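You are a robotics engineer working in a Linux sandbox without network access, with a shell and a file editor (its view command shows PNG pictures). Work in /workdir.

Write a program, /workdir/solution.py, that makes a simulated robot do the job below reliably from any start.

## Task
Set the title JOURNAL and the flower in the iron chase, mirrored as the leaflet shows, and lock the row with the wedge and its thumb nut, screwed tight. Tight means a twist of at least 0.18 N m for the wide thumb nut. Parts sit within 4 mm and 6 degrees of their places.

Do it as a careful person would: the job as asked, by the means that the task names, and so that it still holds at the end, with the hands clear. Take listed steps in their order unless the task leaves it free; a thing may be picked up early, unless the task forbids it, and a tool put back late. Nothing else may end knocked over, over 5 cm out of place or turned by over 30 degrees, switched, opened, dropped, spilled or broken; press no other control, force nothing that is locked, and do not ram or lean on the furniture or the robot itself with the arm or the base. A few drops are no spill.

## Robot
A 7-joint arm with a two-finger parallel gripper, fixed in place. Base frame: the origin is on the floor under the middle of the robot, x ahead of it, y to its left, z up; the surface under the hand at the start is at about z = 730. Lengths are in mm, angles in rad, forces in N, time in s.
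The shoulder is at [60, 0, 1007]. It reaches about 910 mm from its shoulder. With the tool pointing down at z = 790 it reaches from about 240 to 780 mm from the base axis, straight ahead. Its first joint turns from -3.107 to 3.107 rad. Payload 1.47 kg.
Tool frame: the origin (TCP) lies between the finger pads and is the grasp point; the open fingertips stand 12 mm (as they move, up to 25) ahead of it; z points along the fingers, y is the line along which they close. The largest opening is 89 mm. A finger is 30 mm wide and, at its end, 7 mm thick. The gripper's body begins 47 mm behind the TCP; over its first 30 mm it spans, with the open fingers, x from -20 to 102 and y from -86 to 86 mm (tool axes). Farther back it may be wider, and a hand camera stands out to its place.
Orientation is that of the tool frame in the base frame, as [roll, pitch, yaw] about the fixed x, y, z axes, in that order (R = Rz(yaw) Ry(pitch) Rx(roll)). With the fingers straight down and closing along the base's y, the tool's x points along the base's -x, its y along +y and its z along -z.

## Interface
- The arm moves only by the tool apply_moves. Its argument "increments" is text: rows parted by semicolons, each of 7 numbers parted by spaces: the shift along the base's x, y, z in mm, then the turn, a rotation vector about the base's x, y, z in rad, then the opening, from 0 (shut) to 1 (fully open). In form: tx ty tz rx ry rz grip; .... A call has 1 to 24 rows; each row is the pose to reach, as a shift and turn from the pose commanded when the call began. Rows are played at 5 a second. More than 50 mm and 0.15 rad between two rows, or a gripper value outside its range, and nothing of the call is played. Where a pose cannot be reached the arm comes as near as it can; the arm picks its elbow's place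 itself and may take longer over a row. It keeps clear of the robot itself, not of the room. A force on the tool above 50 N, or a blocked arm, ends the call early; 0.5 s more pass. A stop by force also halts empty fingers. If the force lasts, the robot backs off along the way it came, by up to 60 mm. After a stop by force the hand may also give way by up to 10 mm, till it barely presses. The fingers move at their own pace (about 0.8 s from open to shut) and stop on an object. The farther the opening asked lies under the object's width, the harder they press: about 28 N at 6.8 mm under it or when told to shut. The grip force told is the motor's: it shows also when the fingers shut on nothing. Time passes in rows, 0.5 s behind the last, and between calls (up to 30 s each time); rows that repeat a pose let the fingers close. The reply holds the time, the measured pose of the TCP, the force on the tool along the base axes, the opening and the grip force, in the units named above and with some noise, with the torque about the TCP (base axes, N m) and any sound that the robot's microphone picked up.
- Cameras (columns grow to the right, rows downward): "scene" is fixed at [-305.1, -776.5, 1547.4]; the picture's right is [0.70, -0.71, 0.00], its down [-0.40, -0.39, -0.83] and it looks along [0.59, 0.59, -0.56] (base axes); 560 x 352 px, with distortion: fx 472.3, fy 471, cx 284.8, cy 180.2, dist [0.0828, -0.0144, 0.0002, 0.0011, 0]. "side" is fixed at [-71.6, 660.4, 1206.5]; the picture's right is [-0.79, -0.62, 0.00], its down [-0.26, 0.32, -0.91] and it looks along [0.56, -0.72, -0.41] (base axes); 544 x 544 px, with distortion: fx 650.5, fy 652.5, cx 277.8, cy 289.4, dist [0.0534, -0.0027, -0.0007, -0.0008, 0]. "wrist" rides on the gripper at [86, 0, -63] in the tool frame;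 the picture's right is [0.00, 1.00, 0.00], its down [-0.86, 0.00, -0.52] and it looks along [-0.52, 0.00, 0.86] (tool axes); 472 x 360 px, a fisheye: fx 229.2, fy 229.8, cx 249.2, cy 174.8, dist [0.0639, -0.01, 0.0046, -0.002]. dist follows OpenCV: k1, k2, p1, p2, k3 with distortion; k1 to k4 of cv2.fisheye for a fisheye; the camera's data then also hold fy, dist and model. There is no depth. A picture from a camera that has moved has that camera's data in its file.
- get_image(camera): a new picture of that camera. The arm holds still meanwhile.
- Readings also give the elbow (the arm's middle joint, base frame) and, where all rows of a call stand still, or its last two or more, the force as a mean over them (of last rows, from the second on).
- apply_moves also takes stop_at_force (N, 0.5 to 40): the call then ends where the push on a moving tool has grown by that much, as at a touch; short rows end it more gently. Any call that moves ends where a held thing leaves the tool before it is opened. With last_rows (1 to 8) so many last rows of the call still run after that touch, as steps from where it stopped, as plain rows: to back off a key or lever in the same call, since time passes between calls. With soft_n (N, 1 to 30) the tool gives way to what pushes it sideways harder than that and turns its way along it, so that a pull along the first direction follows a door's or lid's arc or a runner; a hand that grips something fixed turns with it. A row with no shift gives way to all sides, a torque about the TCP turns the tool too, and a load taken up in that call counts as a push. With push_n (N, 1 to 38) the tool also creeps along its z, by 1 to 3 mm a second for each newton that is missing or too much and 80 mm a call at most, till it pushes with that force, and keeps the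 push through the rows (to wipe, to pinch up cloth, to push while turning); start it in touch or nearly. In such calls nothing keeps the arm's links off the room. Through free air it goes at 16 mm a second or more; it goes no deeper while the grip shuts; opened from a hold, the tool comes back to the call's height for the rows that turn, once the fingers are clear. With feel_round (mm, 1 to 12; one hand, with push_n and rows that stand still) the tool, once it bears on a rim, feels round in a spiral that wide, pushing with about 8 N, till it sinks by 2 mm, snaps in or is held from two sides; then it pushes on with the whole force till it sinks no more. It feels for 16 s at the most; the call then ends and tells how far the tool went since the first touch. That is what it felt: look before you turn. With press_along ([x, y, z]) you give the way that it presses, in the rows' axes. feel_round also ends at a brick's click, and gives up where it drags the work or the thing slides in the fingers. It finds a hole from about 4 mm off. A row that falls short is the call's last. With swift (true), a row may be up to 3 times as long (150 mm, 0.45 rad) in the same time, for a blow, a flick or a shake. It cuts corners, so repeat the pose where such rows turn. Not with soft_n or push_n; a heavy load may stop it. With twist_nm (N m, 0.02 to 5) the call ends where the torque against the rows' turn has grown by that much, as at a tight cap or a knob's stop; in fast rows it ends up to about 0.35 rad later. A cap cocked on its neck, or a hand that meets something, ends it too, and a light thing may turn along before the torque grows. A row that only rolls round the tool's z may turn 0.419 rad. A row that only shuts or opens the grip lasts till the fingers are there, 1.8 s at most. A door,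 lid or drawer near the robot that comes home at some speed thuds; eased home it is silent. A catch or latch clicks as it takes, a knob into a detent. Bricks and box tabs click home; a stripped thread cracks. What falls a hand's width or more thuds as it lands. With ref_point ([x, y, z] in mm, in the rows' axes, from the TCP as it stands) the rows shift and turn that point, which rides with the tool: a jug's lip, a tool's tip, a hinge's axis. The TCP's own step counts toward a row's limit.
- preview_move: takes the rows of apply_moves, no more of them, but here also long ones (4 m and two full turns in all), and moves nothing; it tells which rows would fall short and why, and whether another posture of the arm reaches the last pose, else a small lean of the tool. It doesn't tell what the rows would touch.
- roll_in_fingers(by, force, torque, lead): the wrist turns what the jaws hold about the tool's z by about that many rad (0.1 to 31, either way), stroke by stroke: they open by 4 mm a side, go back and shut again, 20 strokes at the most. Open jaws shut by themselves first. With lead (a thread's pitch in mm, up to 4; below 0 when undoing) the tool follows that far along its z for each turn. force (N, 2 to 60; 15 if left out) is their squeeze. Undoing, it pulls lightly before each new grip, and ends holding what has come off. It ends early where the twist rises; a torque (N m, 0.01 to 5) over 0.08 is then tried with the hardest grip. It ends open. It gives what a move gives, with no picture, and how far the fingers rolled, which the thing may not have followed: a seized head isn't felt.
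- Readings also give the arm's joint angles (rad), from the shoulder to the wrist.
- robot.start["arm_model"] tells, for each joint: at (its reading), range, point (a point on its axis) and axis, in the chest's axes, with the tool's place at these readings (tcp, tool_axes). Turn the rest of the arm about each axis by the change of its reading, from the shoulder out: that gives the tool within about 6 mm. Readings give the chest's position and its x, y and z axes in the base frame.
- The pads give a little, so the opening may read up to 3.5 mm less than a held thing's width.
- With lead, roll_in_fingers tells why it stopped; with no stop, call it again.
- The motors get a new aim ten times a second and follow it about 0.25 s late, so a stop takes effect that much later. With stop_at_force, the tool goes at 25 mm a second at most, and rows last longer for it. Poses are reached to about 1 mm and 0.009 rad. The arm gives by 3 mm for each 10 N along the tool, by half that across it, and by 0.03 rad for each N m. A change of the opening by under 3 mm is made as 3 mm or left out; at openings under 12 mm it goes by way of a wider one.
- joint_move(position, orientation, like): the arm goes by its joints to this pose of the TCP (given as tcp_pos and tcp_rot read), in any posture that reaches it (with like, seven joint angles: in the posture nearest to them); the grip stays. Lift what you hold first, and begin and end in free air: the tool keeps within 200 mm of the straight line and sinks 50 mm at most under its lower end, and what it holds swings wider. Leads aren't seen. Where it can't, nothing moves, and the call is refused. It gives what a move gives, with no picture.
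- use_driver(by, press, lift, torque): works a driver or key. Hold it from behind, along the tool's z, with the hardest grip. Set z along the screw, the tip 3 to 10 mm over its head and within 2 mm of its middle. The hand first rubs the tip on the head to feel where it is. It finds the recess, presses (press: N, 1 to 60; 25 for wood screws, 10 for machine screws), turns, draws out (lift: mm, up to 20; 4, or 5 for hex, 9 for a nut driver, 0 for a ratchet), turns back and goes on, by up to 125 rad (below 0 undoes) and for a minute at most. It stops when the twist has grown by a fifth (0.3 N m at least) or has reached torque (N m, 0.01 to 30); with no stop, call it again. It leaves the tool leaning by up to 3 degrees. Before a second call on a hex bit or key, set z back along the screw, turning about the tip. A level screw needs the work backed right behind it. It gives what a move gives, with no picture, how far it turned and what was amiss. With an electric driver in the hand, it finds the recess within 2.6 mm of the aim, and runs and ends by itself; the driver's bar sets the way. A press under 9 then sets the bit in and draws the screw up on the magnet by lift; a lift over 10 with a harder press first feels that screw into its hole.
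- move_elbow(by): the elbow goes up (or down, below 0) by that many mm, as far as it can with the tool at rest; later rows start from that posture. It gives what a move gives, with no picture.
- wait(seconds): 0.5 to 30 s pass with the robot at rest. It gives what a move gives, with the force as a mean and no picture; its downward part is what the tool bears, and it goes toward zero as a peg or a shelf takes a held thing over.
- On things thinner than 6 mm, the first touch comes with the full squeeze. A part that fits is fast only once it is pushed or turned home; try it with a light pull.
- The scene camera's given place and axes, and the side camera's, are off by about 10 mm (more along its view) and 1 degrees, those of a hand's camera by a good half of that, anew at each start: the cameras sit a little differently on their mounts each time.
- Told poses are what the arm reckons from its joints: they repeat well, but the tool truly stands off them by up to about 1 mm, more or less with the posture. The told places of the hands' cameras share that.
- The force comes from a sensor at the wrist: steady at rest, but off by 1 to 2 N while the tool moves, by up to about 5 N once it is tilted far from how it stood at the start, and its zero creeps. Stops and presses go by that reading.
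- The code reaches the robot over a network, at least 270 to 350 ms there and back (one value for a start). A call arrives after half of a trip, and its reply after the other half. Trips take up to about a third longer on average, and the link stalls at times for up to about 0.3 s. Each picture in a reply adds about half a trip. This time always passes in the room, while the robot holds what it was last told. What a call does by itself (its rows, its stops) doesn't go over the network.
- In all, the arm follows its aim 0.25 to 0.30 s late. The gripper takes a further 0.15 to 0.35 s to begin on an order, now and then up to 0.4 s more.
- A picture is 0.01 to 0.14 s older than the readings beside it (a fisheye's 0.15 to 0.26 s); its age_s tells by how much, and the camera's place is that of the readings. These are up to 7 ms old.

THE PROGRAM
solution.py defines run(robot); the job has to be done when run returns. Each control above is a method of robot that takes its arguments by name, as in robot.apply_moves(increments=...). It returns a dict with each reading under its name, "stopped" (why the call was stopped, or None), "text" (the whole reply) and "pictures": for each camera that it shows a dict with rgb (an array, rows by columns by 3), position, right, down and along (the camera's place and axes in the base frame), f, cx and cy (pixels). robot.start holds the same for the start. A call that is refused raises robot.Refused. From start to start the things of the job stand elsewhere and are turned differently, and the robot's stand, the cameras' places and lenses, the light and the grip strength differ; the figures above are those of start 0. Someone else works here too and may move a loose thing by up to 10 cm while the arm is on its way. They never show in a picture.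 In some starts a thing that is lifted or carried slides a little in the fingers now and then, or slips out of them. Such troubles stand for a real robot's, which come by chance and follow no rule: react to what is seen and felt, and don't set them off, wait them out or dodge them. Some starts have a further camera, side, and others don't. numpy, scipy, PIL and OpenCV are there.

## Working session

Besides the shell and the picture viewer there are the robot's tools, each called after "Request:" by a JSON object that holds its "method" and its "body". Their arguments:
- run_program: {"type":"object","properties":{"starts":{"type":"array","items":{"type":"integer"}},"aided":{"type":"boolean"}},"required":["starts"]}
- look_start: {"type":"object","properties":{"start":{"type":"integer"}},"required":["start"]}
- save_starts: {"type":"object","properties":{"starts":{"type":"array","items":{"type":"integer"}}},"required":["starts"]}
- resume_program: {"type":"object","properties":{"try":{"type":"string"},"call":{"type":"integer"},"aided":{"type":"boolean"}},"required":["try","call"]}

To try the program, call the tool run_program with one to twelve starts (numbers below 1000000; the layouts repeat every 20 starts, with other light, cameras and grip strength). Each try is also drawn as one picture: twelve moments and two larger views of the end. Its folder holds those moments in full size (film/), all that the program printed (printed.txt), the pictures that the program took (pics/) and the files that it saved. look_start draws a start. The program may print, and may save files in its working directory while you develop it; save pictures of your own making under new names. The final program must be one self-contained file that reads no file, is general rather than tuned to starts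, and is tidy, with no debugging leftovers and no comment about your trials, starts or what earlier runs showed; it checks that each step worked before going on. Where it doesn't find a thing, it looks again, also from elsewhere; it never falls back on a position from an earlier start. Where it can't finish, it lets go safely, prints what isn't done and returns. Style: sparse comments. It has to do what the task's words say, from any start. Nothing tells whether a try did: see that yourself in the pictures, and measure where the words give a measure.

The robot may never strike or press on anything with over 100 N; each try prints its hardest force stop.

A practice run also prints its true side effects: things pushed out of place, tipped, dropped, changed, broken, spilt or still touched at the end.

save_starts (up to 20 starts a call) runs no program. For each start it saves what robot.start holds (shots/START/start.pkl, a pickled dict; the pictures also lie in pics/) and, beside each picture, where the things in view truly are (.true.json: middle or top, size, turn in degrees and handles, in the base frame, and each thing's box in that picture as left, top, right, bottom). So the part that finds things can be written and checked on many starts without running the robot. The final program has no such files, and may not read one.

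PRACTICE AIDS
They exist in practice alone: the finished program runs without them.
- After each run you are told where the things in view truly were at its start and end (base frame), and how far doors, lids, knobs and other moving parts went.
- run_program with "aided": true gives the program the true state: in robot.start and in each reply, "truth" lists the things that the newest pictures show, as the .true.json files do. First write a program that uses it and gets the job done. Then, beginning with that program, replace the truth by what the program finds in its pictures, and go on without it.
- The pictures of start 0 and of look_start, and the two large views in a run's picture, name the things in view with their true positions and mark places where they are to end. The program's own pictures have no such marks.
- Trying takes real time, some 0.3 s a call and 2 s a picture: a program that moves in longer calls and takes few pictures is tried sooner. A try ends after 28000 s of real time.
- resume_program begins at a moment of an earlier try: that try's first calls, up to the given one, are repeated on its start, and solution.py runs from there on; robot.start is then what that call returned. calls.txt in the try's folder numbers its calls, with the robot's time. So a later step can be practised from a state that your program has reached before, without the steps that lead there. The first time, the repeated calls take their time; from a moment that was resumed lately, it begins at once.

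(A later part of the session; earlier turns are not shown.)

```bash
cd /workdir && cat part_job.py
```

```text
from part_arm import *


# ---------------------------------------------------------------- the job

ALL_YAWS = np.radians(np.arange(0, 360, 10))
PARTS = {**BLOCKS, 'wedge': WEDGE, 'nut': NUT}
LEADING = 0.12
STROKE = 1.5
TIGHT, TIGHTER = 0.20, 0.28


def spiral(spacing, radius):
    spots = [spacing * np.array([i + j / 2, j * 0.866, 0]) for i in range(-4, 5) for j in range(-4, 5)]
    return sorted((spot for spot in spots if np.linalg.norm(spot) <= radius), key=lambda spot: np.hypot(spot[0], 1.3 * spot[1]))


def search(picture, part, guess, half, yaws):
    """Looks for one part around a guess. Returns its pose, or None."""
    if part in (WEDGE, NUT):
        return find_holed(picture, part, guess.p, half, np.sort(np.append(yaws, np.add(yaws, 0.087))))
    for _, block, pose in find_blocks(picture, guess.p, half, BLOCKS.values(), yaws):
        if block is part:
            return aligned(part, pose, guess.yaw)
    return None


def aligned(part, pose, yaw):
    """Of the poses that look alike, the one turned most like yaw."""
    period = PI / 2 if part.name == 'flower' else PI
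    return pose @ level(0, 0, 0, period * round(wrap(yaw - pose.yaw) / period) * part.symmetric)


def meeting_point(sightings):
    """The point nearest to the lines of sight from the pictures to the poses."""
    planes = [np.eye(3) - np.outer(*[unit(pose.p - picture.eye)] * 2) for picture, pose in sightings]
    return np.linalg.solve(sum(planes), sum(across @ pose.p for across, (_, pose) in zip(planes, sightings)))


class Typesetter:
    def __init__(self, robot):
        self.arm = Arm(robot)
        self.table = 730.0
        self.places, self.homes = {}, {}
        self.chase, self.rear = None, 500.0
        self.holding, self.held = None, None
        self.done = []

    # ------------------------------------------------------------ getting about

    def clear(self, stance):
        """Is the stance in reach, with the camera clear of the leaflet behind the chase?"""
        ahead = np.cos(stance.heading)
        return self.arm.overreach(stance) < 0 and (ahead < 0.35 or stance.p[0] + 110 * ahead < self.rear)

    def travel(self, target):
        """Goes over everything on the table, and swings the camera round only well short of the leaflet."""
        arm, cruise = self.arm, self.table + 82
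        start = arm.within_reach(arm.aim.at_height(max(arm.aim.p[2], cruise)))
        heading = start.heading + wrap(target.heading - start.heading)
        if abs(heading - azimuth(target.p)) > 3.2:
            heading -= 2 * PI * np.sign(heading)
        end = arm.within_reach(Stance([*target.p[:2], max(target.p[2], cruise)], heading, target.tilt))
        route = [start, end]
        if np.cos(np.linspace(start.heading, heading, 20)).max() > 0.5:
            route[1:1] = [stance.shifted([min(0, self.rear - 125 - stance.p[0]), 0, 0]) for stance in route]
        arm.move(*route, step=25 if self.holding else 45)

    def view(self, point, heading, height, back=0.0, tilt=0.0):
        self.travel(Stance([*(point - back * direction(heading))[:2], self.table + height], heading, tilt))
        picture = self.arm.look()
        if self.holding:
            picture.cover(self.holding, picture.tool @ self.held)
        return picture

    # ------------------------------------------------------------ finding things

    def stand_back(self):
        arm = self.arm
        arm.move(arm.aim.at_height(max(arm.aim.p[2], self.table + 82)), step=15)
        arm.opening = FULL_OPENING
        arm.move(Stance([min(arm.aim.p[0], 430), arm.aim.p[1], self.table + 350], arm.aim.heading))

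    def overview(self):
        side = 1 if self.arm.aim.p[1] > 0 else -1
        self.stand_back()
        self.arm.unwind(Stance([470, 330 * side, self.table + 300], PI / 2))
        return [self.view(np.array([470, y * side, 0]), PI / 2, 300) for y in (330, 110, -110, -330)]

    def blocks_in(self, picture, half):
        middle = picture.eye - 0.3 * (picture.eye[2] - self.table) * direction(picture.tool.yaw)
        return find_blocks(picture, [*middle[:2], self.table + TRAY_FLOOR + Block.height], half, BLOCKS.values(), ALL_YAWS)

    def survey(self):
        """Finds the chase and the groups of blocks from high up, then lists each group from nearer."""
        pictures = self.overview()
        score, self.chase = find_chase(pictures, [500, 0, self.table + 18], 280)
        if score < 0.6:
            raise Setback('the chase is not to be seen')
        self.chase = self.chase.at_height(self.table)
        self.rear = self.chase.p[0] + 160
        found = [result for picture in pictures for result in self.blocks_in(picture, 260)]
        points = [pose.p for score, block, pose in found if score > 0.8 and block.name not in 'JLT']
        groups = []
        while points and len(groups) < 3:
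            group = max(([p for p in points if distance(p, q) < 170] for q in points), key=len)
            groups.append((np.min(group, 0) + np.max(group, 0)) / 2)
            points = [p for p in points if distance(p, groups[-1]) > 200]
        if not groups:
            raise Setback('no type is to be seen')
        groups.sort(key=lambda middle: -distance(middle, self.arm.shoulder))
        pictures = [self.view(middle, PI / 2, 150) for middle in groups]
        self.take_stock(pictures)
        self.tune_camera(groups[::-1])
        for picture in pictures:
            picture.correct(self.arm.correction)
        self.take_stock(pictures)
        self.homes = dict(self.places)
        self.find_chase(known=False)

    def take_stock(self, pictures):
        found = [result for picture in pictures for result in self.blocks_in(picture, 170)]
        upright = np.angle(sum(np.exp(1j * pose.yaw) for _, block, pose in found if not block.symmetric))
        for _, block, pose in sorted(found, key=lambda result: result[0] + 0.1 * np.cos(result[2].yaw - upright)):
            self.places[block.name] = aligned(block, pose, upright)
        for picture in pictures:
            for part in (WEDGE, NUT):
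                guess = level(*picture.tool.p[:2], self.table + TRAY_FLOOR + part.height, upright)
                pose = search(picture, part, guess, 170, ALL_YAWS)
                if pose:
                    self.places[part.name] = pose
        print('stock', {n: (p.p[:2].round(), round(np.degrees(p.yaw))) for n, p in self.places.items()})  #D

    def tune_camera(self, groups):
        """Looks at one group of blocks from many sides to find how the camera really sits."""
        for middle in groups * 2:
            names = [name for name, pose in self.places.items() if name in BLOCKS and distance(pose.p, middle) < 130]
            if len(names) < 3:
                continue
            middle = np.mean([self.places[name].p for name in names], 0)
            side = np.sign(middle[1])
            pictures = [self.view(middle, side * heading, *rest) for heading, *rest in (
                (1.57, 150, -10), (2.9, 82, 20), (1.57, 82, 30), (1.57, 120, -50, 0.4), (1.57, 120, -30, -0.25),
                (-1.57, 150, 50), (-1.57, 82, 10), (-1.57, 120, -50, 0.4))]
            correction, face_z = self.arm.correction, self.table + TRAY_FLOOR + Block.height
            for half in (30, 25, 25):
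                sightings = [(picture, name, pose) for picture in pictures for name in names for _, _, pose in find_blocks(
                    picture, [*self.places[name].p[:2], face_z], half, [BLOCKS[name]], [self.places[name].yaw])[:1]]
                if len(sightings) < 8:
                    break
                correction, face_z, scatter = calibrate(sightings, correction, face_z)
                print('cal', len(sightings), correction * [1, 1, 1, 57, 57, 57], round(face_z, 2), round(scatter, 2))  #D
            if len(sightings) >= 15 and scatter < 0.45:
                self.arm.correction, self.table = correction, face_z - TRAY_FLOOR - Block.height
                return
        raise Setback('the camera could not be checked on the type')

    def flip(self):
        """The hand's turn against the chase that keeps the camera away from the leaflet."""
        def cost(flip):
            heading = self.chase.yaw + flip
            return abs(wrap(heading - azimuth(self.chase.p))) + 10 * (np.cos(heading) > 0.15)
        return min((0.0, PI), key=cost)

    def track_chase(self, picture, freedom=(3, 3, 1.5, 0, 0, 0.02)):
        """Refines the chase's pose. Returns False if it isn't where it was."""
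        pose, share, doubt = fit(picture, CHASE, self.chase, (5, 3, 1.5, 1.5), freedom)
        change = self.chase.inverse() @ pose
        print('  track', change.p, '%.4f %.2f' % (change.yaw, share), doubt[[0, 1, 2]], '%.4f' % doubt[5])  #D
        if share > 0.75:
            self.chase = pose
        return share > 0.75 and np.hypot(*change.p[:2]) < 3 and abs(change.yaw) < 0.025

    def find_chase(self, known=True):
        for height in (160, 160, 160, 160, 230, 230, 160, 160):
            picture = self.view(self.chase.p, self.chase.yaw + self.flip(), height, -25)
            if known and self.track_chase(picture):
                return
            score, rough = find_chase([picture], [*self.chase.p[:2], self.table + 18], 140)
            if score < 0.35:
                continue
            results = []
            for end in (0, PI):
                guess = level(*rough.p[:2], self.table, rough.yaw + end)
                pose, share, _ = fit(picture, CHASE, guess, (8, 5, 3, 1.5, 1.5), (8, 8, 1.5, 0, 0, 0.05))
                gleam = min(stud_gleam(picture, pose) or 1, 2.5)
                results.append((share + 0.2 * gleam + 0.4 * known * np.cos(pose.yaw - self.chase.yaw), share, pose))
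            print('chase', round(score, 2), [(round(r[0], 2), round(r[1], 2), r[2].p, round(np.degrees(r[2].yaw), 1)) for r in results])  #D
            _, share, self.chase = max(results, key=lambda result: result[0])
            known = known or share > 0.85
        raise Setback('the chase is not to be found')

    def side_view(self, pose):
        """A heading from which to look at a part without turning the camera to the leaflet."""
        heading = pose.yaw + self.flip()
        return heading if abs(np.cos(heading)) < 0.6 else np.copysign(PI / 2, np.sin(heading))

    def inspect(self, part, guess):
        """Looks at a part from two places. Returns its pose, or None."""
        for _ in range(3):
            heading, height = self.side_view(guess), guess.p[2] - self.table
            near_yaws = guess.yaw + np.radians([0, -10, 10])
            above = self.view(guess.p, heading, height + 85, 55)
            first = search(above, part, guess, 20, near_yaws) or search(above, part, guess, 130, ALL_YAWS)
            if not first:
                return None
            if distance(first.p, guess.p) < 40:
                aside = self.view(first.p, heading, 82, -5)
                second = search(aside, part, first, 15, [first.yaw])
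                if second and distance(first.p, second.p) < 12:
                    point = meeting_point([(above, first), (aside, second)])
                    print('  seen', part.name, point - [0, 0, self.table + part.height], first.p - point, second.p - point, '%.3f' % wrap(first.yaw - second.yaw))  #D
                    for floor in (0, TRAY_FLOOR, CHASE_FLOOR):
                        if abs(point[2] - part.height - self.table - floor) < 1.6:
                            point[2] = self.table + floor + part.height
                    return level(*point, first.yaw + wrap(second.yaw - first.yaw) / 2 * (part is not NUT))
            guess = first
        return None

    def leads(self, part):
        """Places where the part may be: where it was, then around there, then anywhere."""
        known = self.places.get(part.name)
        z = self.table + TRAY_FLOOR + part.height
        if known:
            yield known
        spots = [pose.p for pose in (known, self.homes.get(part.name), self.chase) if pose]
        spots += [np.array([self.chase.p[0], y, 0]) for y in (330, 160, -160, -330)]
        for heading in (PI / 2, -PI / 2):
            for spot in spots:
                picture = self.view(spot, heading, 170)
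                pose = search(picture, part, level(*picture.tool.p[:2], z, known.yaw if known else 0), 190, ALL_YAWS)
                if pose:
                    yield pose

    def locate(self, part):
        self.arm.opening = 60
        for lead in self.leads(part):
            pose = self.inspect(part, lead)
            if pose:
                self.places[part.name] = pose
                return pose
        raise Setback(f'the {part.name} is not to be found')

    # ------------------------------------------------------------ picking up

    def grasp_stance(self, part, pose, flip, tilt):
        tip = Stance(pose(part.grip_point), pose.yaw + flip, tilt)
        return tip.shifted(-fingertip(BODY) * tip.pose.R[:, 2])

    def pick_up(self, part):
        """Takes the part in the grip that suits the chase, by way of a handier place if need be."""
        for _ in range(3):
            pose = self.locate(part)
            if part is NUT:
                pose = level(*pose.p, self.arm.aim.heading - self.flip())
            flips = self.flip() + np.array([0, PI, PI / 2, -PI / 2])[:2 if part is WEDGE else 4]
            grips = [(flip, sign * tilt) for tilt in np.arange(0, 0.56, 0.05) for flip in flips for sign in (1, -1)]
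            grips.sort(key=lambda grip: abs(grip[1]) * (1 if grip[1] > 0 else 2) + 0.5 * abs(np.sin(grip[0])))
            grips = [grip for grip in grips if self.clear(self.grasp_stance(part, pose, *grip))]
            if not grips:
                raise Setback(f'the {part.name} is out of reach')
            self.grasp(part, pose, *grips[0])
            if grips[0] == (flips[0], 0):
                return
            self.put_aside()
        raise Setback(f'the {part.name} could not be gripped squarely')

    def grasp(self, part, pose, flip, tilt):
        arm = self.arm
        width = part.depth if abs(np.sin(flip)) < 0.5 else part.width
        arm.opening = width + 12
        stance = self.grasp_stance(part, pose, flip, tilt)
        if abs(wrap(stance.heading - arm.aim.heading)) > 0.3 or tilt:
            self.travel(stance)
            arm.look()
        stance = arm.stance_for(stance.pose)
        arm.move(stance.at_height(arm.aim.p[2]), stance.at_height(max(stance.p[2], self.table + 46) + 12))
        if not arm.feel(stance, step=2.0, force=4):
            raise Setback(f'the fingers met something beside the {part.name}')
        arm.grip(0)
        R.say('gripped ' + part.name)  #D
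        if abs(arm.width - width) > 1.4:
            raise Setback(f'the fingers missed the {part.name}')
        held = arm.as_seen().inverse() @ pose
        square = Rotation.from_matrix(stance.pose.R.T @ pose.R).as_matrix()
        self.holding, self.held = part, Pose(held.p * [1, 0, 1], square)
        self.carry(lambda: arm.move(stance.at_height(self.table + 82), step=12))

    def carry(self, motion):
        """Makes a move with the part in hand, and notes where it was lost if it is gone."""
        try:
            motion()
        finally:
            if self.arm.width < 10:
                part, self.holding = self.holding, None
                R.say('LOST ' + part.name); self.arm.look(); print(R.th.get(part.name))  #D
                lost = self.arm.stance.pose @ self.held
                self.places[part.name] = level(*lost.p[:2], self.table + TRAY_FLOOR + part.height, lost.yaw)
                raise Setback(f'the {part.name} slipped from the fingers')

    def put_aside(self):
        """Sets what the hand holds on a free spot of a tray, square to the robot."""
        arm, part = self.arm, self.holding
        others = [pose.p for name, pose in self.places.items() if name != part.name and name not in self.done]
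        homes = [pose.p for pose in self.homes.values()]
        choices = []
        for spot in [(a + b) / 2 for a in homes for b in homes if distance(a, b) < 180]:
            for yaw in (-PI / 2, PI / 2):
                goal = level(*spot[:2], self.table + TRAY_FLOOR + part.height, yaw)
                stance = Stance.of(goal @ self.held.inverse(), arm.aim.heading)
                if self.clear(stance) and arm.overreach(self.grasp_stance(part, goal, 0, 0)) < -20:
                    room = min([distance(spot, other) for other in others] + [40 + part.width / 2])
                    effort = distance(spot, arm.aim.p) + 60 * abs(stance.heading - arm.aim.heading)
                    choices.append((room - effort / 100, goal, stance))
        _, goal, stance = max(choices, key=lambda choice: choice[0])
        self.carry(lambda: self.travel(stance))
        stance = Stance.of(stance.pose, arm.aim.heading)
        if arm.feel(stance.raised(6), step=2.0):
            arm.feel(stance.raised(-3))
        self.let_go()
        self.places[part.name] = goal

    def let_go(self):
        self.arm.grip(self.arm.width + 10)
        self.holding = None
        self.arm.move(self.arm.aim.raised(28), step=14)

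    # ------------------------------------------------------------ setting

    def hover(self, place):
        """Brings the held part over a place in the chase. Returns the stance that would put it there."""
        arm, part = self.arm, self.holding
        for _ in range(3):
            stance = Stance.of(self.chase @ place @ self.held.inverse(), arm.aim.heading)
            if not self.clear(stance):
                break
            self.carry(lambda: self.travel(stance))
            picture = arm.look()
            pose, share, doubt = fit(picture, part, picture.tool @ self.held, (7, 4, 2, 1.5), (0, 0, 4, 0, 0, 0))
            slide = picture.tool.inverse()(pose.p) - self.held.p
            print('  held', part.name, slide, 'lean %.3f share %.2f' % (pose.lean, share), doubt, 'n', R.n, R.th.get(part.name, {}).get('tilt'))  #D
            if share > 0.45 and slide[2] > 1.5:
                self.held = self.held.shifted(slide)
            picture.cover(part, picture.tool @ self.held)
            if self.track_chase(picture, (1.5, 1.5, 1.5, 0, 0, 0.003)):
                return arm.stance_for(self.chase.at_height(self.table) @ place @ self.held.inverse())
            self.carry(self.find_chase)
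        raise Setback('the chase has been moved')

    def lower(self, stance, above, shifts, slack):
        """Feels down to a stance from this far above it, with each shift in turn while the part lands too high."""
        arm = self.arm
        arm.move(stance.at_height(arm.aim.p[2]))
        if arm.aim.p[2] > stance.p[2] + above:
            self.carry(lambda: arm.feel(stance.raised(above), step=2.5))
        for k, shift in enumerate(shifts):
            attempt = stance.shifted(self.chase.R @ shift)
            if k:
                self.carry(lambda: arm.move(arm.aim.raised(2), attempt.at_height(arm.aim.p[2] + 2)))
            self.carry(lambda: arm.feel(attempt.raised(-5)))
            if not arm.stopped:
                raise Setback(f'the {self.holding.name} met nothing where the chase was')
            print('  lower', k, 'left %.1f' % (arm.stance.p[2] - stance.p[2]), arm.force)  #D
            if arm.stance.p[2] < stance.p[2] + slack:
                return attempt
        raise Setback(f'the {self.holding.name} does not go down')

    def front(self, block):
        """Where along the chase the block's side toward the closed end belongs."""
        return CLOSED_END - sum(BLOCKS[name].width + LEADING for name in ROW[:ROW.index(block.name)]) - LEADING

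    def in_chase(self, picture, block, x):
        """The block's pose in the chase, if it stands in the channel near x the right way up."""
        guess = self.chase @ Pose([x, 0, CHASE_FLOOR + block.height])
        for _, _, pose in find_blocks(picture, guess.p, 25, [block], [guess.yaw]):
            pose = self.chase.inverse() @ pose
            if abs(pose.p[1]) < 2.5 and abs(pose.yaw) < 0.09:
                return pose
        return None

    def view_chase(self, x):
        self.arm.opening = 70
        for _ in range(2):
            picture = self.view(self.chase([x, 0, 0]), self.chase.yaw + self.flip(), 115, 35)
            if self.track_chase(picture):
                return picture
            self.find_chase()
        raise Setback('the chase does not stay put')

    def push(self, block, start, end):
        """Slides a block along the channel with the shut fingers."""
        arm = self.arm
        reach = block.width / 2 + 15
        chase = self.chase.at_height(self.table)
        behind, home = (arm.stance_for(Stance(chase([x - reach, 0, CHASE_FLOOR + 4 + fingertip(0)]),
                                              arm.aim.heading + wrap(2 * (chase.yaw - arm.aim.heading)) / 2).pose)
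                        for x in (max(start - 3.5, STUD_X + 20 + reach), end))
        arm.opening = 0
        arm.move(behind.at_height(arm.aim.p[2]), behind.raised(24))
        if not arm.feel(behind, step=1.5):
            raise Setback(f'the fingers found no room behind the {block.name}')
        free = arm.feel(home, step=1.0)
        print('  pushed', block.name, free, 'short %.1f' % ((home.p - arm.stance.p) @ chase.R[:, 0]))  #D
        back = Stance(arm.stance.p - 4 * chase.R[:, 0], home.heading)
        arm.move(back)
        arm.move(back.raised(30), step=12)

    def set_block(self, block):
        x = self.front(block) - block.width / 2
        entry = self.front(block) - 19
        self.pick_up(block)
        stance = self.hover(Pose([entry, 0, CHASE_FLOOR + block.height]))
        self.lower(stance, 17, [[0, dy, 0] for dy in (0, 0.6, -0.6, 1.2, -1.2, 1.9, -1.9)], slack=6)
        self.let_go()
        self.places[block.name] = self.chase @ Pose([entry, 0, CHASE_FLOOR + block.height])
        for extra in (0.2, 1.0, 1.5):
            self.push(block, entry, x + extra)
            pose = self.in_chase(self.view_chase(x), block, x)
            if not pose:
                break
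            print('  row', block.name, pose.p - [x, 0, 32], '%.3f' % pose.yaw)  #D
            entry = pose.p[0]
            if entry > x - 1.0:
                return
        raise Setback(f'the {block.name} does not stand in its place')

    def set_wedge(self):
        arm = self.arm
        self.pick_up(WEDGE)
        seat = self.hover(Pose([STUD_X + 0.2, 0, CHASE_FLOOR + WEDGE.height]))
        seat = self.lower(seat, 26, spiral(1.2, 3.3), slack=13)
        hole = seat.pose(self.held.p)
        for _ in range(4):
            print('  wedge left %.1f' % (arm.stance.p[2] - seat.p[2]), arm.force)  #D
            if arm.stance.p[2] < seat.p[2] + 1.2:
                break
            phases = np.arange(1, 25) * PI / 12
            wiggle = [seat.at_height(arm.aim.p[2]).turned(0.018 * np.sin(4 * phase), hole).shifted(
                self.chase.R @ [1.2 * np.sin(phase), 1.6 * np.sin(2 * phase), 0]) for phase in phases]
            self.carry(lambda: arm.play(wiggle, push_n=4))
        else:
            raise Setback('the wedge does not go down between the walls')
        self.let_go()
        self.places['wedge'] = self.chase @ Pose([STUD_X, 0, CHASE_FLOOR + WEDGE.height])
        if not shows_wedge(self.view_chase(STUD_X + 20), self.chase):
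            raise Setback('the wedge does not lie in its place')

    def stroke_heading(self):
        """Where a stroke on the nut begins, so that the camera stays clear of the leaflet."""
        return azimuth(self.chase.p) + 1.1 + STROKE

    def start_nut(self):
        """Turns the nut on the stud until a light pull finds it caught."""
        arm = self.arm
        self.pick_up(NUT)
        yaw = self.stroke_heading() - self.flip() - self.chase.yaw
        start = self.hover(level(STUD_X, 0, STUD_TOP - 1 + NUT.height, yaw))
        for spot in spiral(1.2, 2.5):
            stance = self.lower(start, 6, [spot], slack=5).at_height(arm.stance.p[2])
            middle = stance.pose(self.held.p)
            rows = [stance.turned(-STROKE * share, middle).raised(-0.3 - 0.24 * share) for share in np.arange(1, 13) / 12]
            self.carry(lambda: arm.glide(*rows, twist_nm=0.15))
            R.say('turned')  #D
            self.carry(lambda: arm.feel(arm.aim.raised(3), step=0.4, force=3))
            if arm.stopped:
                R.say('caught')  #D
                return self.let_go()
            self.carry(lambda: arm.move(stance.raised(6)))
        raise Setback('the nut does not take the thread')

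    def over_stud(self, opening, height):
        """Brings the hand over the stud. Returns the stance that has the fingertips at this height."""
        tips = self.chase.at_height(self.table)([STUD_X, 0, height])
        stance = Stance(tips, self.stroke_heading()).raised(fingertip(opening))
        self.arm.opening = opening
        self.travel(stance)
        self.arm.look()
        return self.arm.stance_for(stance.pose)

    def tighten_nut(self):
        arm = self.arm
        stance = self.over_stud(NUT.width + 12, NUT_TOP - 7)
        if not arm.feel(stance, step=1.5):
            raise Setback('the fingers met something beside the nut')
        for _ in range(32):
            arm.move(stance)
            if arm.roll(STROKE, TIGHT):
                break
        else:
            raise Setback('the nut does not come tight')
        R.say('tight after %d' % _)  #D
        arm.move(stance)
        arm.roll(STROKE, TIGHTER)
        R.say('tighter')  #D
        arm.move(arm.aim.raised(30), step=12)

    def set_nut(self):
        if not shows_nut(self.view_chase(STUD_X + 20), self.chase):
            self.start_nut()
            if not shows_nut(self.view_chase(STUD_X + 20), self.chase):
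                raise Setback('the nut has not stayed on the stud')
        self.tighten_nut()
        self.view_chase(STUD_X + 20)
        top = self.over_stud(0, NUT_TOP)
        self.arm.feel(top.raised(8), step=2.5)
        self.arm.feel(top.raised(-4))
        print('  nut top %.1f' % (self.arm.stance.p[2] - top.p[2]), self.arm.stopped is not None)  #D
        if not self.arm.stopped or self.arm.stance.p[2] > top.p[2] + 2:
            raise Setback('the nut is not down on the wedge')

    def proofread(self):
        for name in ROW:
            block = BLOCKS[name]
            x = self.front(block) - block.width / 2
            if name in ('J', 'R', 'L'):
                picture = self.view_chase(x - 20)
            pose = self.in_chase(picture, block, x)
            print('  proof', name, pose and pose.p[:2] - [x, 0])  #D
            if not pose or abs(pose.p[0] - x) > 3:
                raise Setback(f'the {name} is not seen in its place')

    # ------------------------------------------------------------ the whole

    def recover(self, again):
        """Frees the hand after a setback; after a repeated one, the arm also takes a fresh posture."""
        arm = self.arm
        if self.holding:
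            self.put_aside()
        elif arm.opening == 0 and arm.width > 5:
            self.let_go()
        if again:
            self.stand_back()
            arm.unwind(Stance([400, arm.aim.p[1], arm.aim.p[2]], azimuth(arm.aim.p) + PI / 2))

    def attempt(self, name, step):
        for count in range(5):
            try:
                if count:
                    self.recover(count > 1)
                step()
                self.done.append(name)
                return True
            except Setback as setback:
                print(f'{name}: {setback}')
                R.say('SETBACK')  #D
        return False

    def leave(self):
        for step in (lambda: self.recover(False), self.stand_back):
            try:
                step()
            except Setback as setback:
                print(f'leaving: {setback}')

    def work(self):
        """Returns the steps that are not done."""
        steps = [('survey', self.survey)] + [(name, lambda name=name: self.set_block(BLOCKS[name])) for name in ROW]
        steps += [('wedge', self.set_wedge), ('nut', self.set_nut), ('last look', self.proofread)]
        for name, step in steps:
            if name in self.done: continue  #D
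            R.checkpoint(self, name)  #D
            if not self.attempt(name, step):
                break
        self.leave()
        return [name for name, _ in steps if name not in self.done]


def run(robot):
    left = Typesetter(robot).work()
    print('Not done: ' + ', '.join(left) if left else 'The row is set and locked.')
```

```bash
cd /workdir && cat smoke.py && tail -30 /tmp/smoke/trace.txt && tail -20 /tmp/smoke/all.txt | cut -c1-250; cat build.py; cat dev2.py
```

```text
"""kinematic mock with logged pictures: catches plain coding errors"""
import pickle, runpy, sys, os, numpy as np, time
from scipy.spatial.transform import Rotation as Ro
run=sys.argv[1] if len(sys.argv)>1 else '018_start6'; limit=float(sys.argv[2]) if len(sys.argv)>2 else 150
L=pickle.load(open(f'/workdir/runs/{run}/log.pkl','rb')); st=pickle.load(open(f'/workdir/shots/{int(run.split("start")[1])%20}/start.pkl','rb'))
class Stop(BaseException): pass
class Mock:
    class Refused(Exception): pass
    def __init__(s):
        s.start=st; s.p=np.array(st['tcp_pos']); s.R=Ro.from_euler('xyz',st['tcp_rot']); s.w=88.; s.t0=time.time(); s.k=0; s.rolls=0
    def reply(s,stopped=None):
        if time.time()-s.t0>limit: raise Stop
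        M=s.R.as_matrix(); j7=(np.arctan2(s.p[1],s.p[0])-np.arctan2(M[0,1],-M[1,1])+np.pi)%(2*np.pi)-np.pi
        return dict(st,tcp_pos=list(s.p.round(1)),tcp_rot=list(s.R.as_euler('xyz').round(3)),gripper_width=s.w,stopped=stopped,text='',pictures={},**{'joint angles':[0,0,0,1.9,0,1.2,j7]})
    def apply_moves(s,increments,**o):
        rows=np.array([r.split() for r in increments.split(';')],float); assert len(rows)<=24 and np.isfinite(rows).all()
        d=np.diff(np.vstack([np.zeros(7),rows]),axis=0); assert np.linalg.norm(d[:,:3],axis=1).max()<=50,'step'; assert np.linalg.norm(d[:,3:6],axis=1).max()<=.42,'turn'
        r=rows[-1]; s.p=s.p+r[:3]; s.R=Ro.from_rotvec(r[3:6])*s.R
        w=r[6]*89
        if w>0: s.w=w
        elif s.w>31: s.w=(30. if s.p[2]>762.5 else 25.7) if s.p[2]<785 and abs(r[:3]).sum()==0 else 0.
        return s.reply('force' if 'stop_at_force' in o and (0<r[2]<4 and abs(r[:2]).sum()<.1 or r[2]<0 and abs(d[-2,2])<.81 and len(rows)<24) else None)
    def joint_move(s,position,orientation,like=None): s.p=np.array(position); s.R=Ro.from_euler('xyz',orientation); return s.reply()
    def roll_in_fingers(s,**o): s.rolls+=1; s.w=38.; return s.reply('the twist at the wrist rose to the torque asked for' if s.rolls>24 else None)
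    def wait(s,seconds): return s.reply()
    def move_elbow(s,by): return s.reply()
    def get_image(s,camera):
        def cost(i):
            o=L[i]['o']; return np.linalg.norm(s.p-o['tcp_pos'])+100*(Ro.from_euler('xyz',o['tcp_rot'])*s.R.inv()).magnitude()+(abs(i-s.k-1))*.7+abs(L[i]['gap']-s.w)/3
        s.k=min(range(len(L)),key=cost); o=L[s.k]['o']
        if cost(s.k)<15: s.p=np.array(o['tcp_pos']); s.R=Ro.from_euler('xyz',o['tcp_rot'])
        return dict(pictures={'wrist':L[s.k]['pic']},text='')
os.makedirs('/tmp/smoke',exist_ok=True); os.chdir('/tmp/smoke'); os.system('rm -f trace.txt all.txt')
try: runpy.run_path('/workdir/solution.py')['run'](Mock())
except Stop: print('time limit')
== STEP L n 188
  seen L [495.69 321.91   4.38] [ 0.13 -0.11 -0.38] [-0.26 -0.23 -0.38] -0.009
196 gripped L t 0.0 p [np.float64(496.9), np.float64(319.9), np.float64(772.6)] [np.float64(-3.138), np.float64(-0.0), np.float64(1.358)] F [0.0, 0.0, 0.0] T [0.0, 0.0, 0.0] w 30.0 0.1 j7 -0.7862694068297476  ['']
  held L [ 0.    0.   -0.02] lean 0.006 share 0.45 [0.   0.   0.15 0.   0.   0.  ] n 200 None
  track [ 0.43  0.18 -0.15] 0.0020 1.00 [0.23 0.16 0.29] 0.0017
  lower 0 left -3.9 [0. 0. 0.]
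  pushed L False short -0.0
  track [-0.65 -0.01 -0.19] -0.0015 0.97 [0.84 0.09 0.34] 0.0013
  row L [ 1.14 -0.15  0.  ] 0.003
== STEP flower n 213
  seen flower [479.15 207.08   4.54] [ 0.08 -0.11 -0.54] [-0.21 -0.38 -0.54] 0.010
221 gripped flower t 0.0 p [np.float64(480.4), np.float64(204.7), np.float64(772.5)] [np.float64(3.14), np.float64(-0.0), np.float64(1.465)] F [0.0, 0.0, 0.0] T [0.0, 0.0, 0.0] w 30.0 0.1 j7 -1.0619864121052656  ['']
  held flower [-0.    0.    0.52] lean 0.003 share 0.24 [0.   0.   0.25 0.   0.   0.  ] n 225 None
  track [ 0.43 -0.07  0.45] 0.0017 1.00 [0.23 0.2  0.33] 0.0019
  lower 0 left -3.9 [0. 0. 0.]
  pushed flower False short -0.0
  track [ 0.29  0.25 -0.64] -0.0014 0.97 [1.11 0.08 0.33] 0.0011
  row flower [ 0.46 -0.07  0.  ] -0.002
== STEP wedge n 238
wedge: the arm fell short
242 SETBACK t 0.0 p [np.float64(423.2), np.float64(304.3), np.float64(811.8)] [np.float64(3.136), np.float64(0.0), np.float64(1.434)] F [0.0, 0.0, 0.0] T [0.0, 0.0, 0.0] w 60.003800000000005 0.1 j7 -0.8104441713813593  ['']
wedge: the arm fell short
245 SETBACK t 0.0 p [np.float64(423.4), np.float64(304.6), np.float64(812.0)] [np.float64(3.136), np.float64(0.0), np.float64(1.435)] F [0.0, 0.0, 0.0] T [0.0, 0.0, 0.0] w 60.003800000000005 0.1 j7 -0.8116242974327772  ['']
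wedge: the arm fell short
251 SETBACK t 0.0 p [np.float64(423.4), np.float64(304.7), np.float64(812.0)] [np.float64(3.136), np.float64(0.0), np.float64(1.435)] F [0.0, 0.0, 0.0] T [0.0, 0.0, 0.0] w 60.003800000000005 0.1 j7 -0.8110464889919458  ['']
wedge: the arm fell short
257 SETBACK t 0.0 p [np.float64(423.4), np.float64(304.7), np.float64(812.0)] [np.float64(3.136), np.float64(0.0), np.float64(1.435)] F [0.0, 0.0, 0.0] T [0.0, 0.0, 0.0] w 60.003800000000005 0.1 j7 -0.8115464889919459  ['']
wedge: the arm fell short
263 SETBACK t 0.0 p [np.float64(423.4), np.float64(304.7), np.float64(812.0)] [np.float64(3.136), np.float64(0.0), np.float64(1.435)] F [0.0, 0.0, 0.0] T [0.0, 0.0, 0.0] w 60.003800000000005 0.1 j7 -0.8115464889919459  ['']
Not done: wedge, nut, last look
242 apply_moves {} 0.0 [np.float64(423.2), np.float64(304.3), np.float64(811.8)] [np.float64(3.136), np.float64(0.0), np.float64(1.434)] F [0.0, 0.0, 0.0] T [0.0, 0.0, 0.0] w 60.003800000000005 0.1 [0, 0, 0, 1.9, 0, 1.2, np.float64(-0.810444171381359
243 apply_moves {} 0.0 [np.float64(414.5), np.float64(248.9), np.float64(828.6)] [np.float64(3.136), np.float64(0.0), np.float64(1.428)] F [0.0, 0.0, 0.0] T [0.0, 0.0, 0.0] w 60.003800000000005 0.1 [0, 0, 0, 1.9, 0, 1.2, np.float64(-0.887743085337602
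245 apply_moves {} 0.0 [np.float64(423.4), np.float64(304.6), np.float64(812.0)] [np.float64(3.136), np.float64(0.0), np.float64(1.435)] F [0.0, 0.0, 0.0] T [0.0, 0.0, 0.0] w 60.003800000000005 0.1 [0, 0, 0, 1.9, 0, 1.2, np.float64(-0.811624297432777
246 apply_moves {} 0.0 [np.float64(423.4), np.float64(304.6), np.float64(812.0)] [np.float64(3.136), np.float64(0.0), np.float64(1.435)] F [0.0, 0.0, 0.0] T [0.0, 0.0, 0.0] w 60.003800000000005 0.1 [0, 0, 0, 1.9, 0, 1.2, np.float64(-0.811624297432777
247 apply_moves {} 0.0 [np.float64(423.4), np.float64(304.6), np.float64(1077.7)] [np.float64(3.136), np.float64(0.0), np.float64(1.435)] F [0.0, 0.0, 0.0] T [0.0, 0.0, 0.0] w 89.0 0.1 [0, 0, 0, 1.9, 0, 1.2, np.float64(-0.8116242974327772)] 
248 joint_move {'position': [400.0, 304.6, 1077.6770680764407], 'orientation': [-3.1415926535897927, 0.0, 2.194433514893307], 'like': [np.float64(0.6508205739090983), 0, 0, 1.9, 0, 1.2, np.float64(-1.5436129409842088)]} 0.0 [np.float64(400.0), np.flo
249 apply_moves {} 0.0 [np.float64(414.5), np.float64(248.8), np.float64(828.6)] [np.float64(-3.142), np.float64(0.0), np.float64(1.429)] F [0.0, 0.0, 0.0] T [0.0, 0.0, 0.0] w 60.003800000000005 0.1 [0, 0, 0, 1.9, 0, 1.2, np.float64(-0.88834838028472
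251 apply_moves {} 0.0 [np.float64(423.4), np.float64(304.7), np.float64(812.0)] [np.float64(3.136), np.float64(0.0), np.float64(1.435)] F [0.0, 0.0, 0.0] T [0.0, 0.0, 0.0] w 60.003800000000005 0.1 [0, 0, 0, 1.9, 0, 1.2, np.float64(-0.811046488991945
252 apply_moves {} 0.0 [np.float64(423.4), np.float64(304.7), np.float64(812.0)] [np.float64(3.136), np.float64(0.0), np.float64(1.435)] F [0.0, 0.0, 0.0] T [0.0, 0.0, 0.0] w 60.003800000000005 0.1 [0, 0, 0, 1.9, 0, 1.2, np.float64(-0.811046488991945
253 apply_moves {} 0.0 [np.float64(423.4), np.float64(304.7), np.float64(1077.7)] [np.float64(3.136), np.float64(0.0), np.float64(1.435)] F [0.0, 0.0, 0.0] T [0.0, 0.0, 0.0] w 89.0 0.1 [0, 0, 0, 1.9, 0, 1.2, np.float64(-0.8110464889919458)] 
254 joint_move {'position': [400.0, 304.7, 1077.6770680764407], 'orientation': [-3.1415926535897927, 0.0, 2.1945891313563464], 'like': [np.float64(0.6509787944832405), 0, 0, 1.9, 0, 1.2, np.float64(-1.543610336873106)]} 0.0 [np.float64(400.0), np.flo
255 apply_moves {} 0.0 [np.float64(414.5), np.float64(248.8), np.float64(828.6)] [np.float64(-3.142), np.float64(0.0), np.float64(1.428)] F [0.0, 0.0, 0.0] T [0.0, 0.0, 0.0] w 60.003800000000005 0.1 [0, 0, 0, 1.9, 0, 1.2, np.float64(-0.88750399674776
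257 apply_moves {} 0.0 [np.float64(423.4), np.float64(304.7), np.float64(812.0)] [np.float64(3.136), np.float64(0.0), np.float64(1.435)] F [0.0, 0.0, 0.0] T [0.0, 0.0, 0.0] w 60.003800000000005 0.1 [0, 0, 0, 1.9, 0, 1.2, np.float64(-0.811546488991945
258 apply_moves {} 0.0 [np.float64(423.4), np.float64(304.7), np.float64(812.0)] [np.float64(3.136), np.float64(0.0), np.float64(1.435)] F [0.0, 0.0, 0.0] T [0.0, 0.0, 0.0] w 60.003800000000005 0.1 [0, 0, 0, 1.9, 0, 1.2, np.float64(-0.811546488991945
259 apply_moves {} 0.0 [np.float64(423.4), np.float64(304.7), np.float64(1077.7)] [np.float64(3.136), np.float64(0.0), np.float64(1.435)] F [0.0, 0.0, 0.0] T [0.0, 0.0, 0.0] w 89.0 0.1 [0, 0, 0, 1.9, 0, 1.2, np.float64(-0.8115464889919459)] 
260 joint_move {'position': [400.0, 304.7, 1077.6770680764407], 'orientation': [-3.1415926535897927, 0.0, 2.1945891313563464], 'like': [np.float64(0.6509787944832405), 0, 0, 1.9, 0, 1.2, np.float64(-1.543610336873106)]} 0.0 [np.float64(400.0), np.flo
261 apply_moves {} 0.0 [np.float64(414.5), np.float64(248.8), np.float64(828.6)] [np.float64(-3.142), np.float64(0.0), np.float64(1.428)] F [0.0, 0.0, 0.0] T [0.0, 0.0, 0.0] w 60.003800000000005 0.1 [0, 0, 0, 1.9, 0, 1.2, np.float64(-0.88750399674776
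263 apply_moves {} 0.0 [np.float64(423.4), np.float64(304.7), np.float64(812.0)] [np.float64(3.136), np.float64(0.0), np.float64(1.435)] F [0.0, 0.0, 0.0] T [0.0, 0.0, 0.0] w 60.003800000000005 0.1 [0, 0, 0, 1.9, 0, 1.2, np.float64(-0.811546488991945
264 apply_moves {} 0.0 [np.float64(423.4), np.float64(304.7), np.float64(812.0)] [np.float64(3.136), np.float64(0.0), np.float64(1.435)] F [0.0, 0.0, 0.0] T [0.0, 0.0, 0.0] w 60.003800000000005 0.1 [0, 0, 0, 1.9, 0, 1.2, np.float64(-0.811546488991945
265 apply_moves {} 0.0 [np.float64(423.4), np.float64(304.7), np.float64(1077.7)] [np.float64(3.136), np.float64(0.0), np.float64(1.435)] F [0.0, 0.0, 0.0] T [0.0, 0.0, 0.0] w 89.0 0.1 [0, 0, 0, 1.9, 0, 1.2, np.float64(-0.8115464889919459)] 
import sys,re
final=len(sys.argv)>1
out=''
for f in ('part_vision.py','part_arm.py','part_job.py'):
    t=open(f).read(); t=re.sub(r'^from part_\w+ import \*\n','',t); out+=t
if final: out=''.join(l for l in out.splitlines(True) if not l.rstrip().endswith('#D'))
else:
    out=''.join(l.replace('print(','dprint(') if l.rstrip().endswith('#D') else l.replace('print(','bprint(') for l in out.splitlines(True))
    out=out.replace('import cv2\n',"import sys; sys.path.insert(0, '/workdir')\nfrom dev2 import Spy, dprint, bprint\nimport cv2\n",1)
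    out=out.replace('def run(robot):','def run_(robot):')+'''

def run(robot):
    global R
    R = Spy(robot)
    try: run_(R)
    finally: R.save()
'''
open('solution.py','w').write(out); compile(out,'solution.py','exec'); print(len(out.splitlines()),'lines')
import pickle, numpy as np
np.set_printoptions(precision=2, suppress=True, linewidth=200)
def dprint(*a):
    with open('trace.txt', 'a') as f: print(*a, file=f)
def bprint(*a):
    print(*a); dprint(*a)
class Spy:
    """wraps the robot, keeps truth and a log"""
    def __init__(s, robot):
        s._r = robot; s.points = {}; s.start = robot.start; s.Refused = robot.Refused; s.th = {}; s.log = []; s.n = 0; s.last = robot.start; s._take(robot.start)
    def _take(s, o):
        for t in o.get('truth') or []:
            k = t['name'].replace('letter ', '').replace(' block', '').split()[-1]
            s.th[{'ornament': 'flower'}.get(k, k.upper() if len(k) == 1 else k)] = t
    def __getattr__(s, name):
        f = getattr(s._r, name)
        def call(**kw):
            o = f(**kw); s.n += 1; s._take(o)
            if 'tcp_pos' in o:
                s.last = o
                extra = [l for l in o['text'].split('\n') if 'sound' in l or 'heard' in l or 'left the' in l or 'slip' in l]
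                if extra: s.say('NOTE')
                with open('all.txt', 'a') as out: print(s.n, name, {k: v for k, v in kw.items() if k != 'increments'}, o['clock'], o['tcp_pos'], o['tcp_rot'], 'F', o['wrist_force'], 'T', o['wrist_torque'], 'w', o['gripper_width'], o['gripper_force'], o['joint angles'], o['stopped'] or '', file=out)
            if name == 'get_image':
                s.log.append(dict(n=s.n, pic=list(o['pictures'].values())[0], truth=dict(s.th), gap=s.last['gripper_width'], o={k: v for k, v in s.last.items() if k not in ('pictures', 'truth')}))
            return o
        return call
    def say(s, tag=''):
        o = s.last
        dprint(s.n, tag, 't', o['clock'], 'p', o['tcp_pos'], o['tcp_rot'], 'F', o['wrist_force'], 'T', o['wrist_torque'], 'w', o['gripper_width'], o['gripper_force'], 'j7', o['joint angles'][6], o['stopped'] or '', [l for l in o['text'].split('\n') if not l.startswith(('clock', 'tcp', 'wrist', 'gripper', 'joint', 'elbow', 'chest', 'stopped'))] or '')
    def rel(s, k, ref='chase'):
        t, c = s.th.get(k), s.th.get(ref)
        if not t or not c: return None
        a = np.radians(c['yaw']); d = np.array(t['centre']) - c['centre']
        return np.array([d[0] * np.cos(a) + d[1] * np.sin(a), -d[0] * np.sin(a) + d[1] * np.cos(a), t['centre'][2], t['yaw'] - c['yaw'], t['tilt']])
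    def checkpoint(s, job, name):
        P = lambda p: None if p is None else (p.p, p.R)
        s.points[name] = dict(n=s.n, table=job.table, places={k: P(v) for k, v in job.places.items()}, homes={k: P(v) for k, v in job.homes.items()},
            chase=P(job.chase), rear=job.rear, done=list(job.done), correction=job.arm.correction, bias=getattr(job.arm, 'bias', None))
        dprint('== STEP', name, 'n', s.n)
        pickle.dump(s.points, open('points.pkl', 'wb'))
    def restore(s, job, Pose, run, name):
        d = pickle.load(open(f'/workdir/runs/{run}/points.pkl', 'rb'))[name]
        job.table, job.rear, job.done, job.chase = d['table'], d['rear'], d['done'], Pose(*d['chase'])
        job.places = {k: Pose(*v) for k, v in d['places'].items()}; job.homes = {k: Pose(*v) for k, v in d['homes'].items()}
        job.arm.correction, job.arm.bias = d['correction'], d['bias']
    def save(s): pickle.dump(s.log, open('log.pkl', 'wb'))
```

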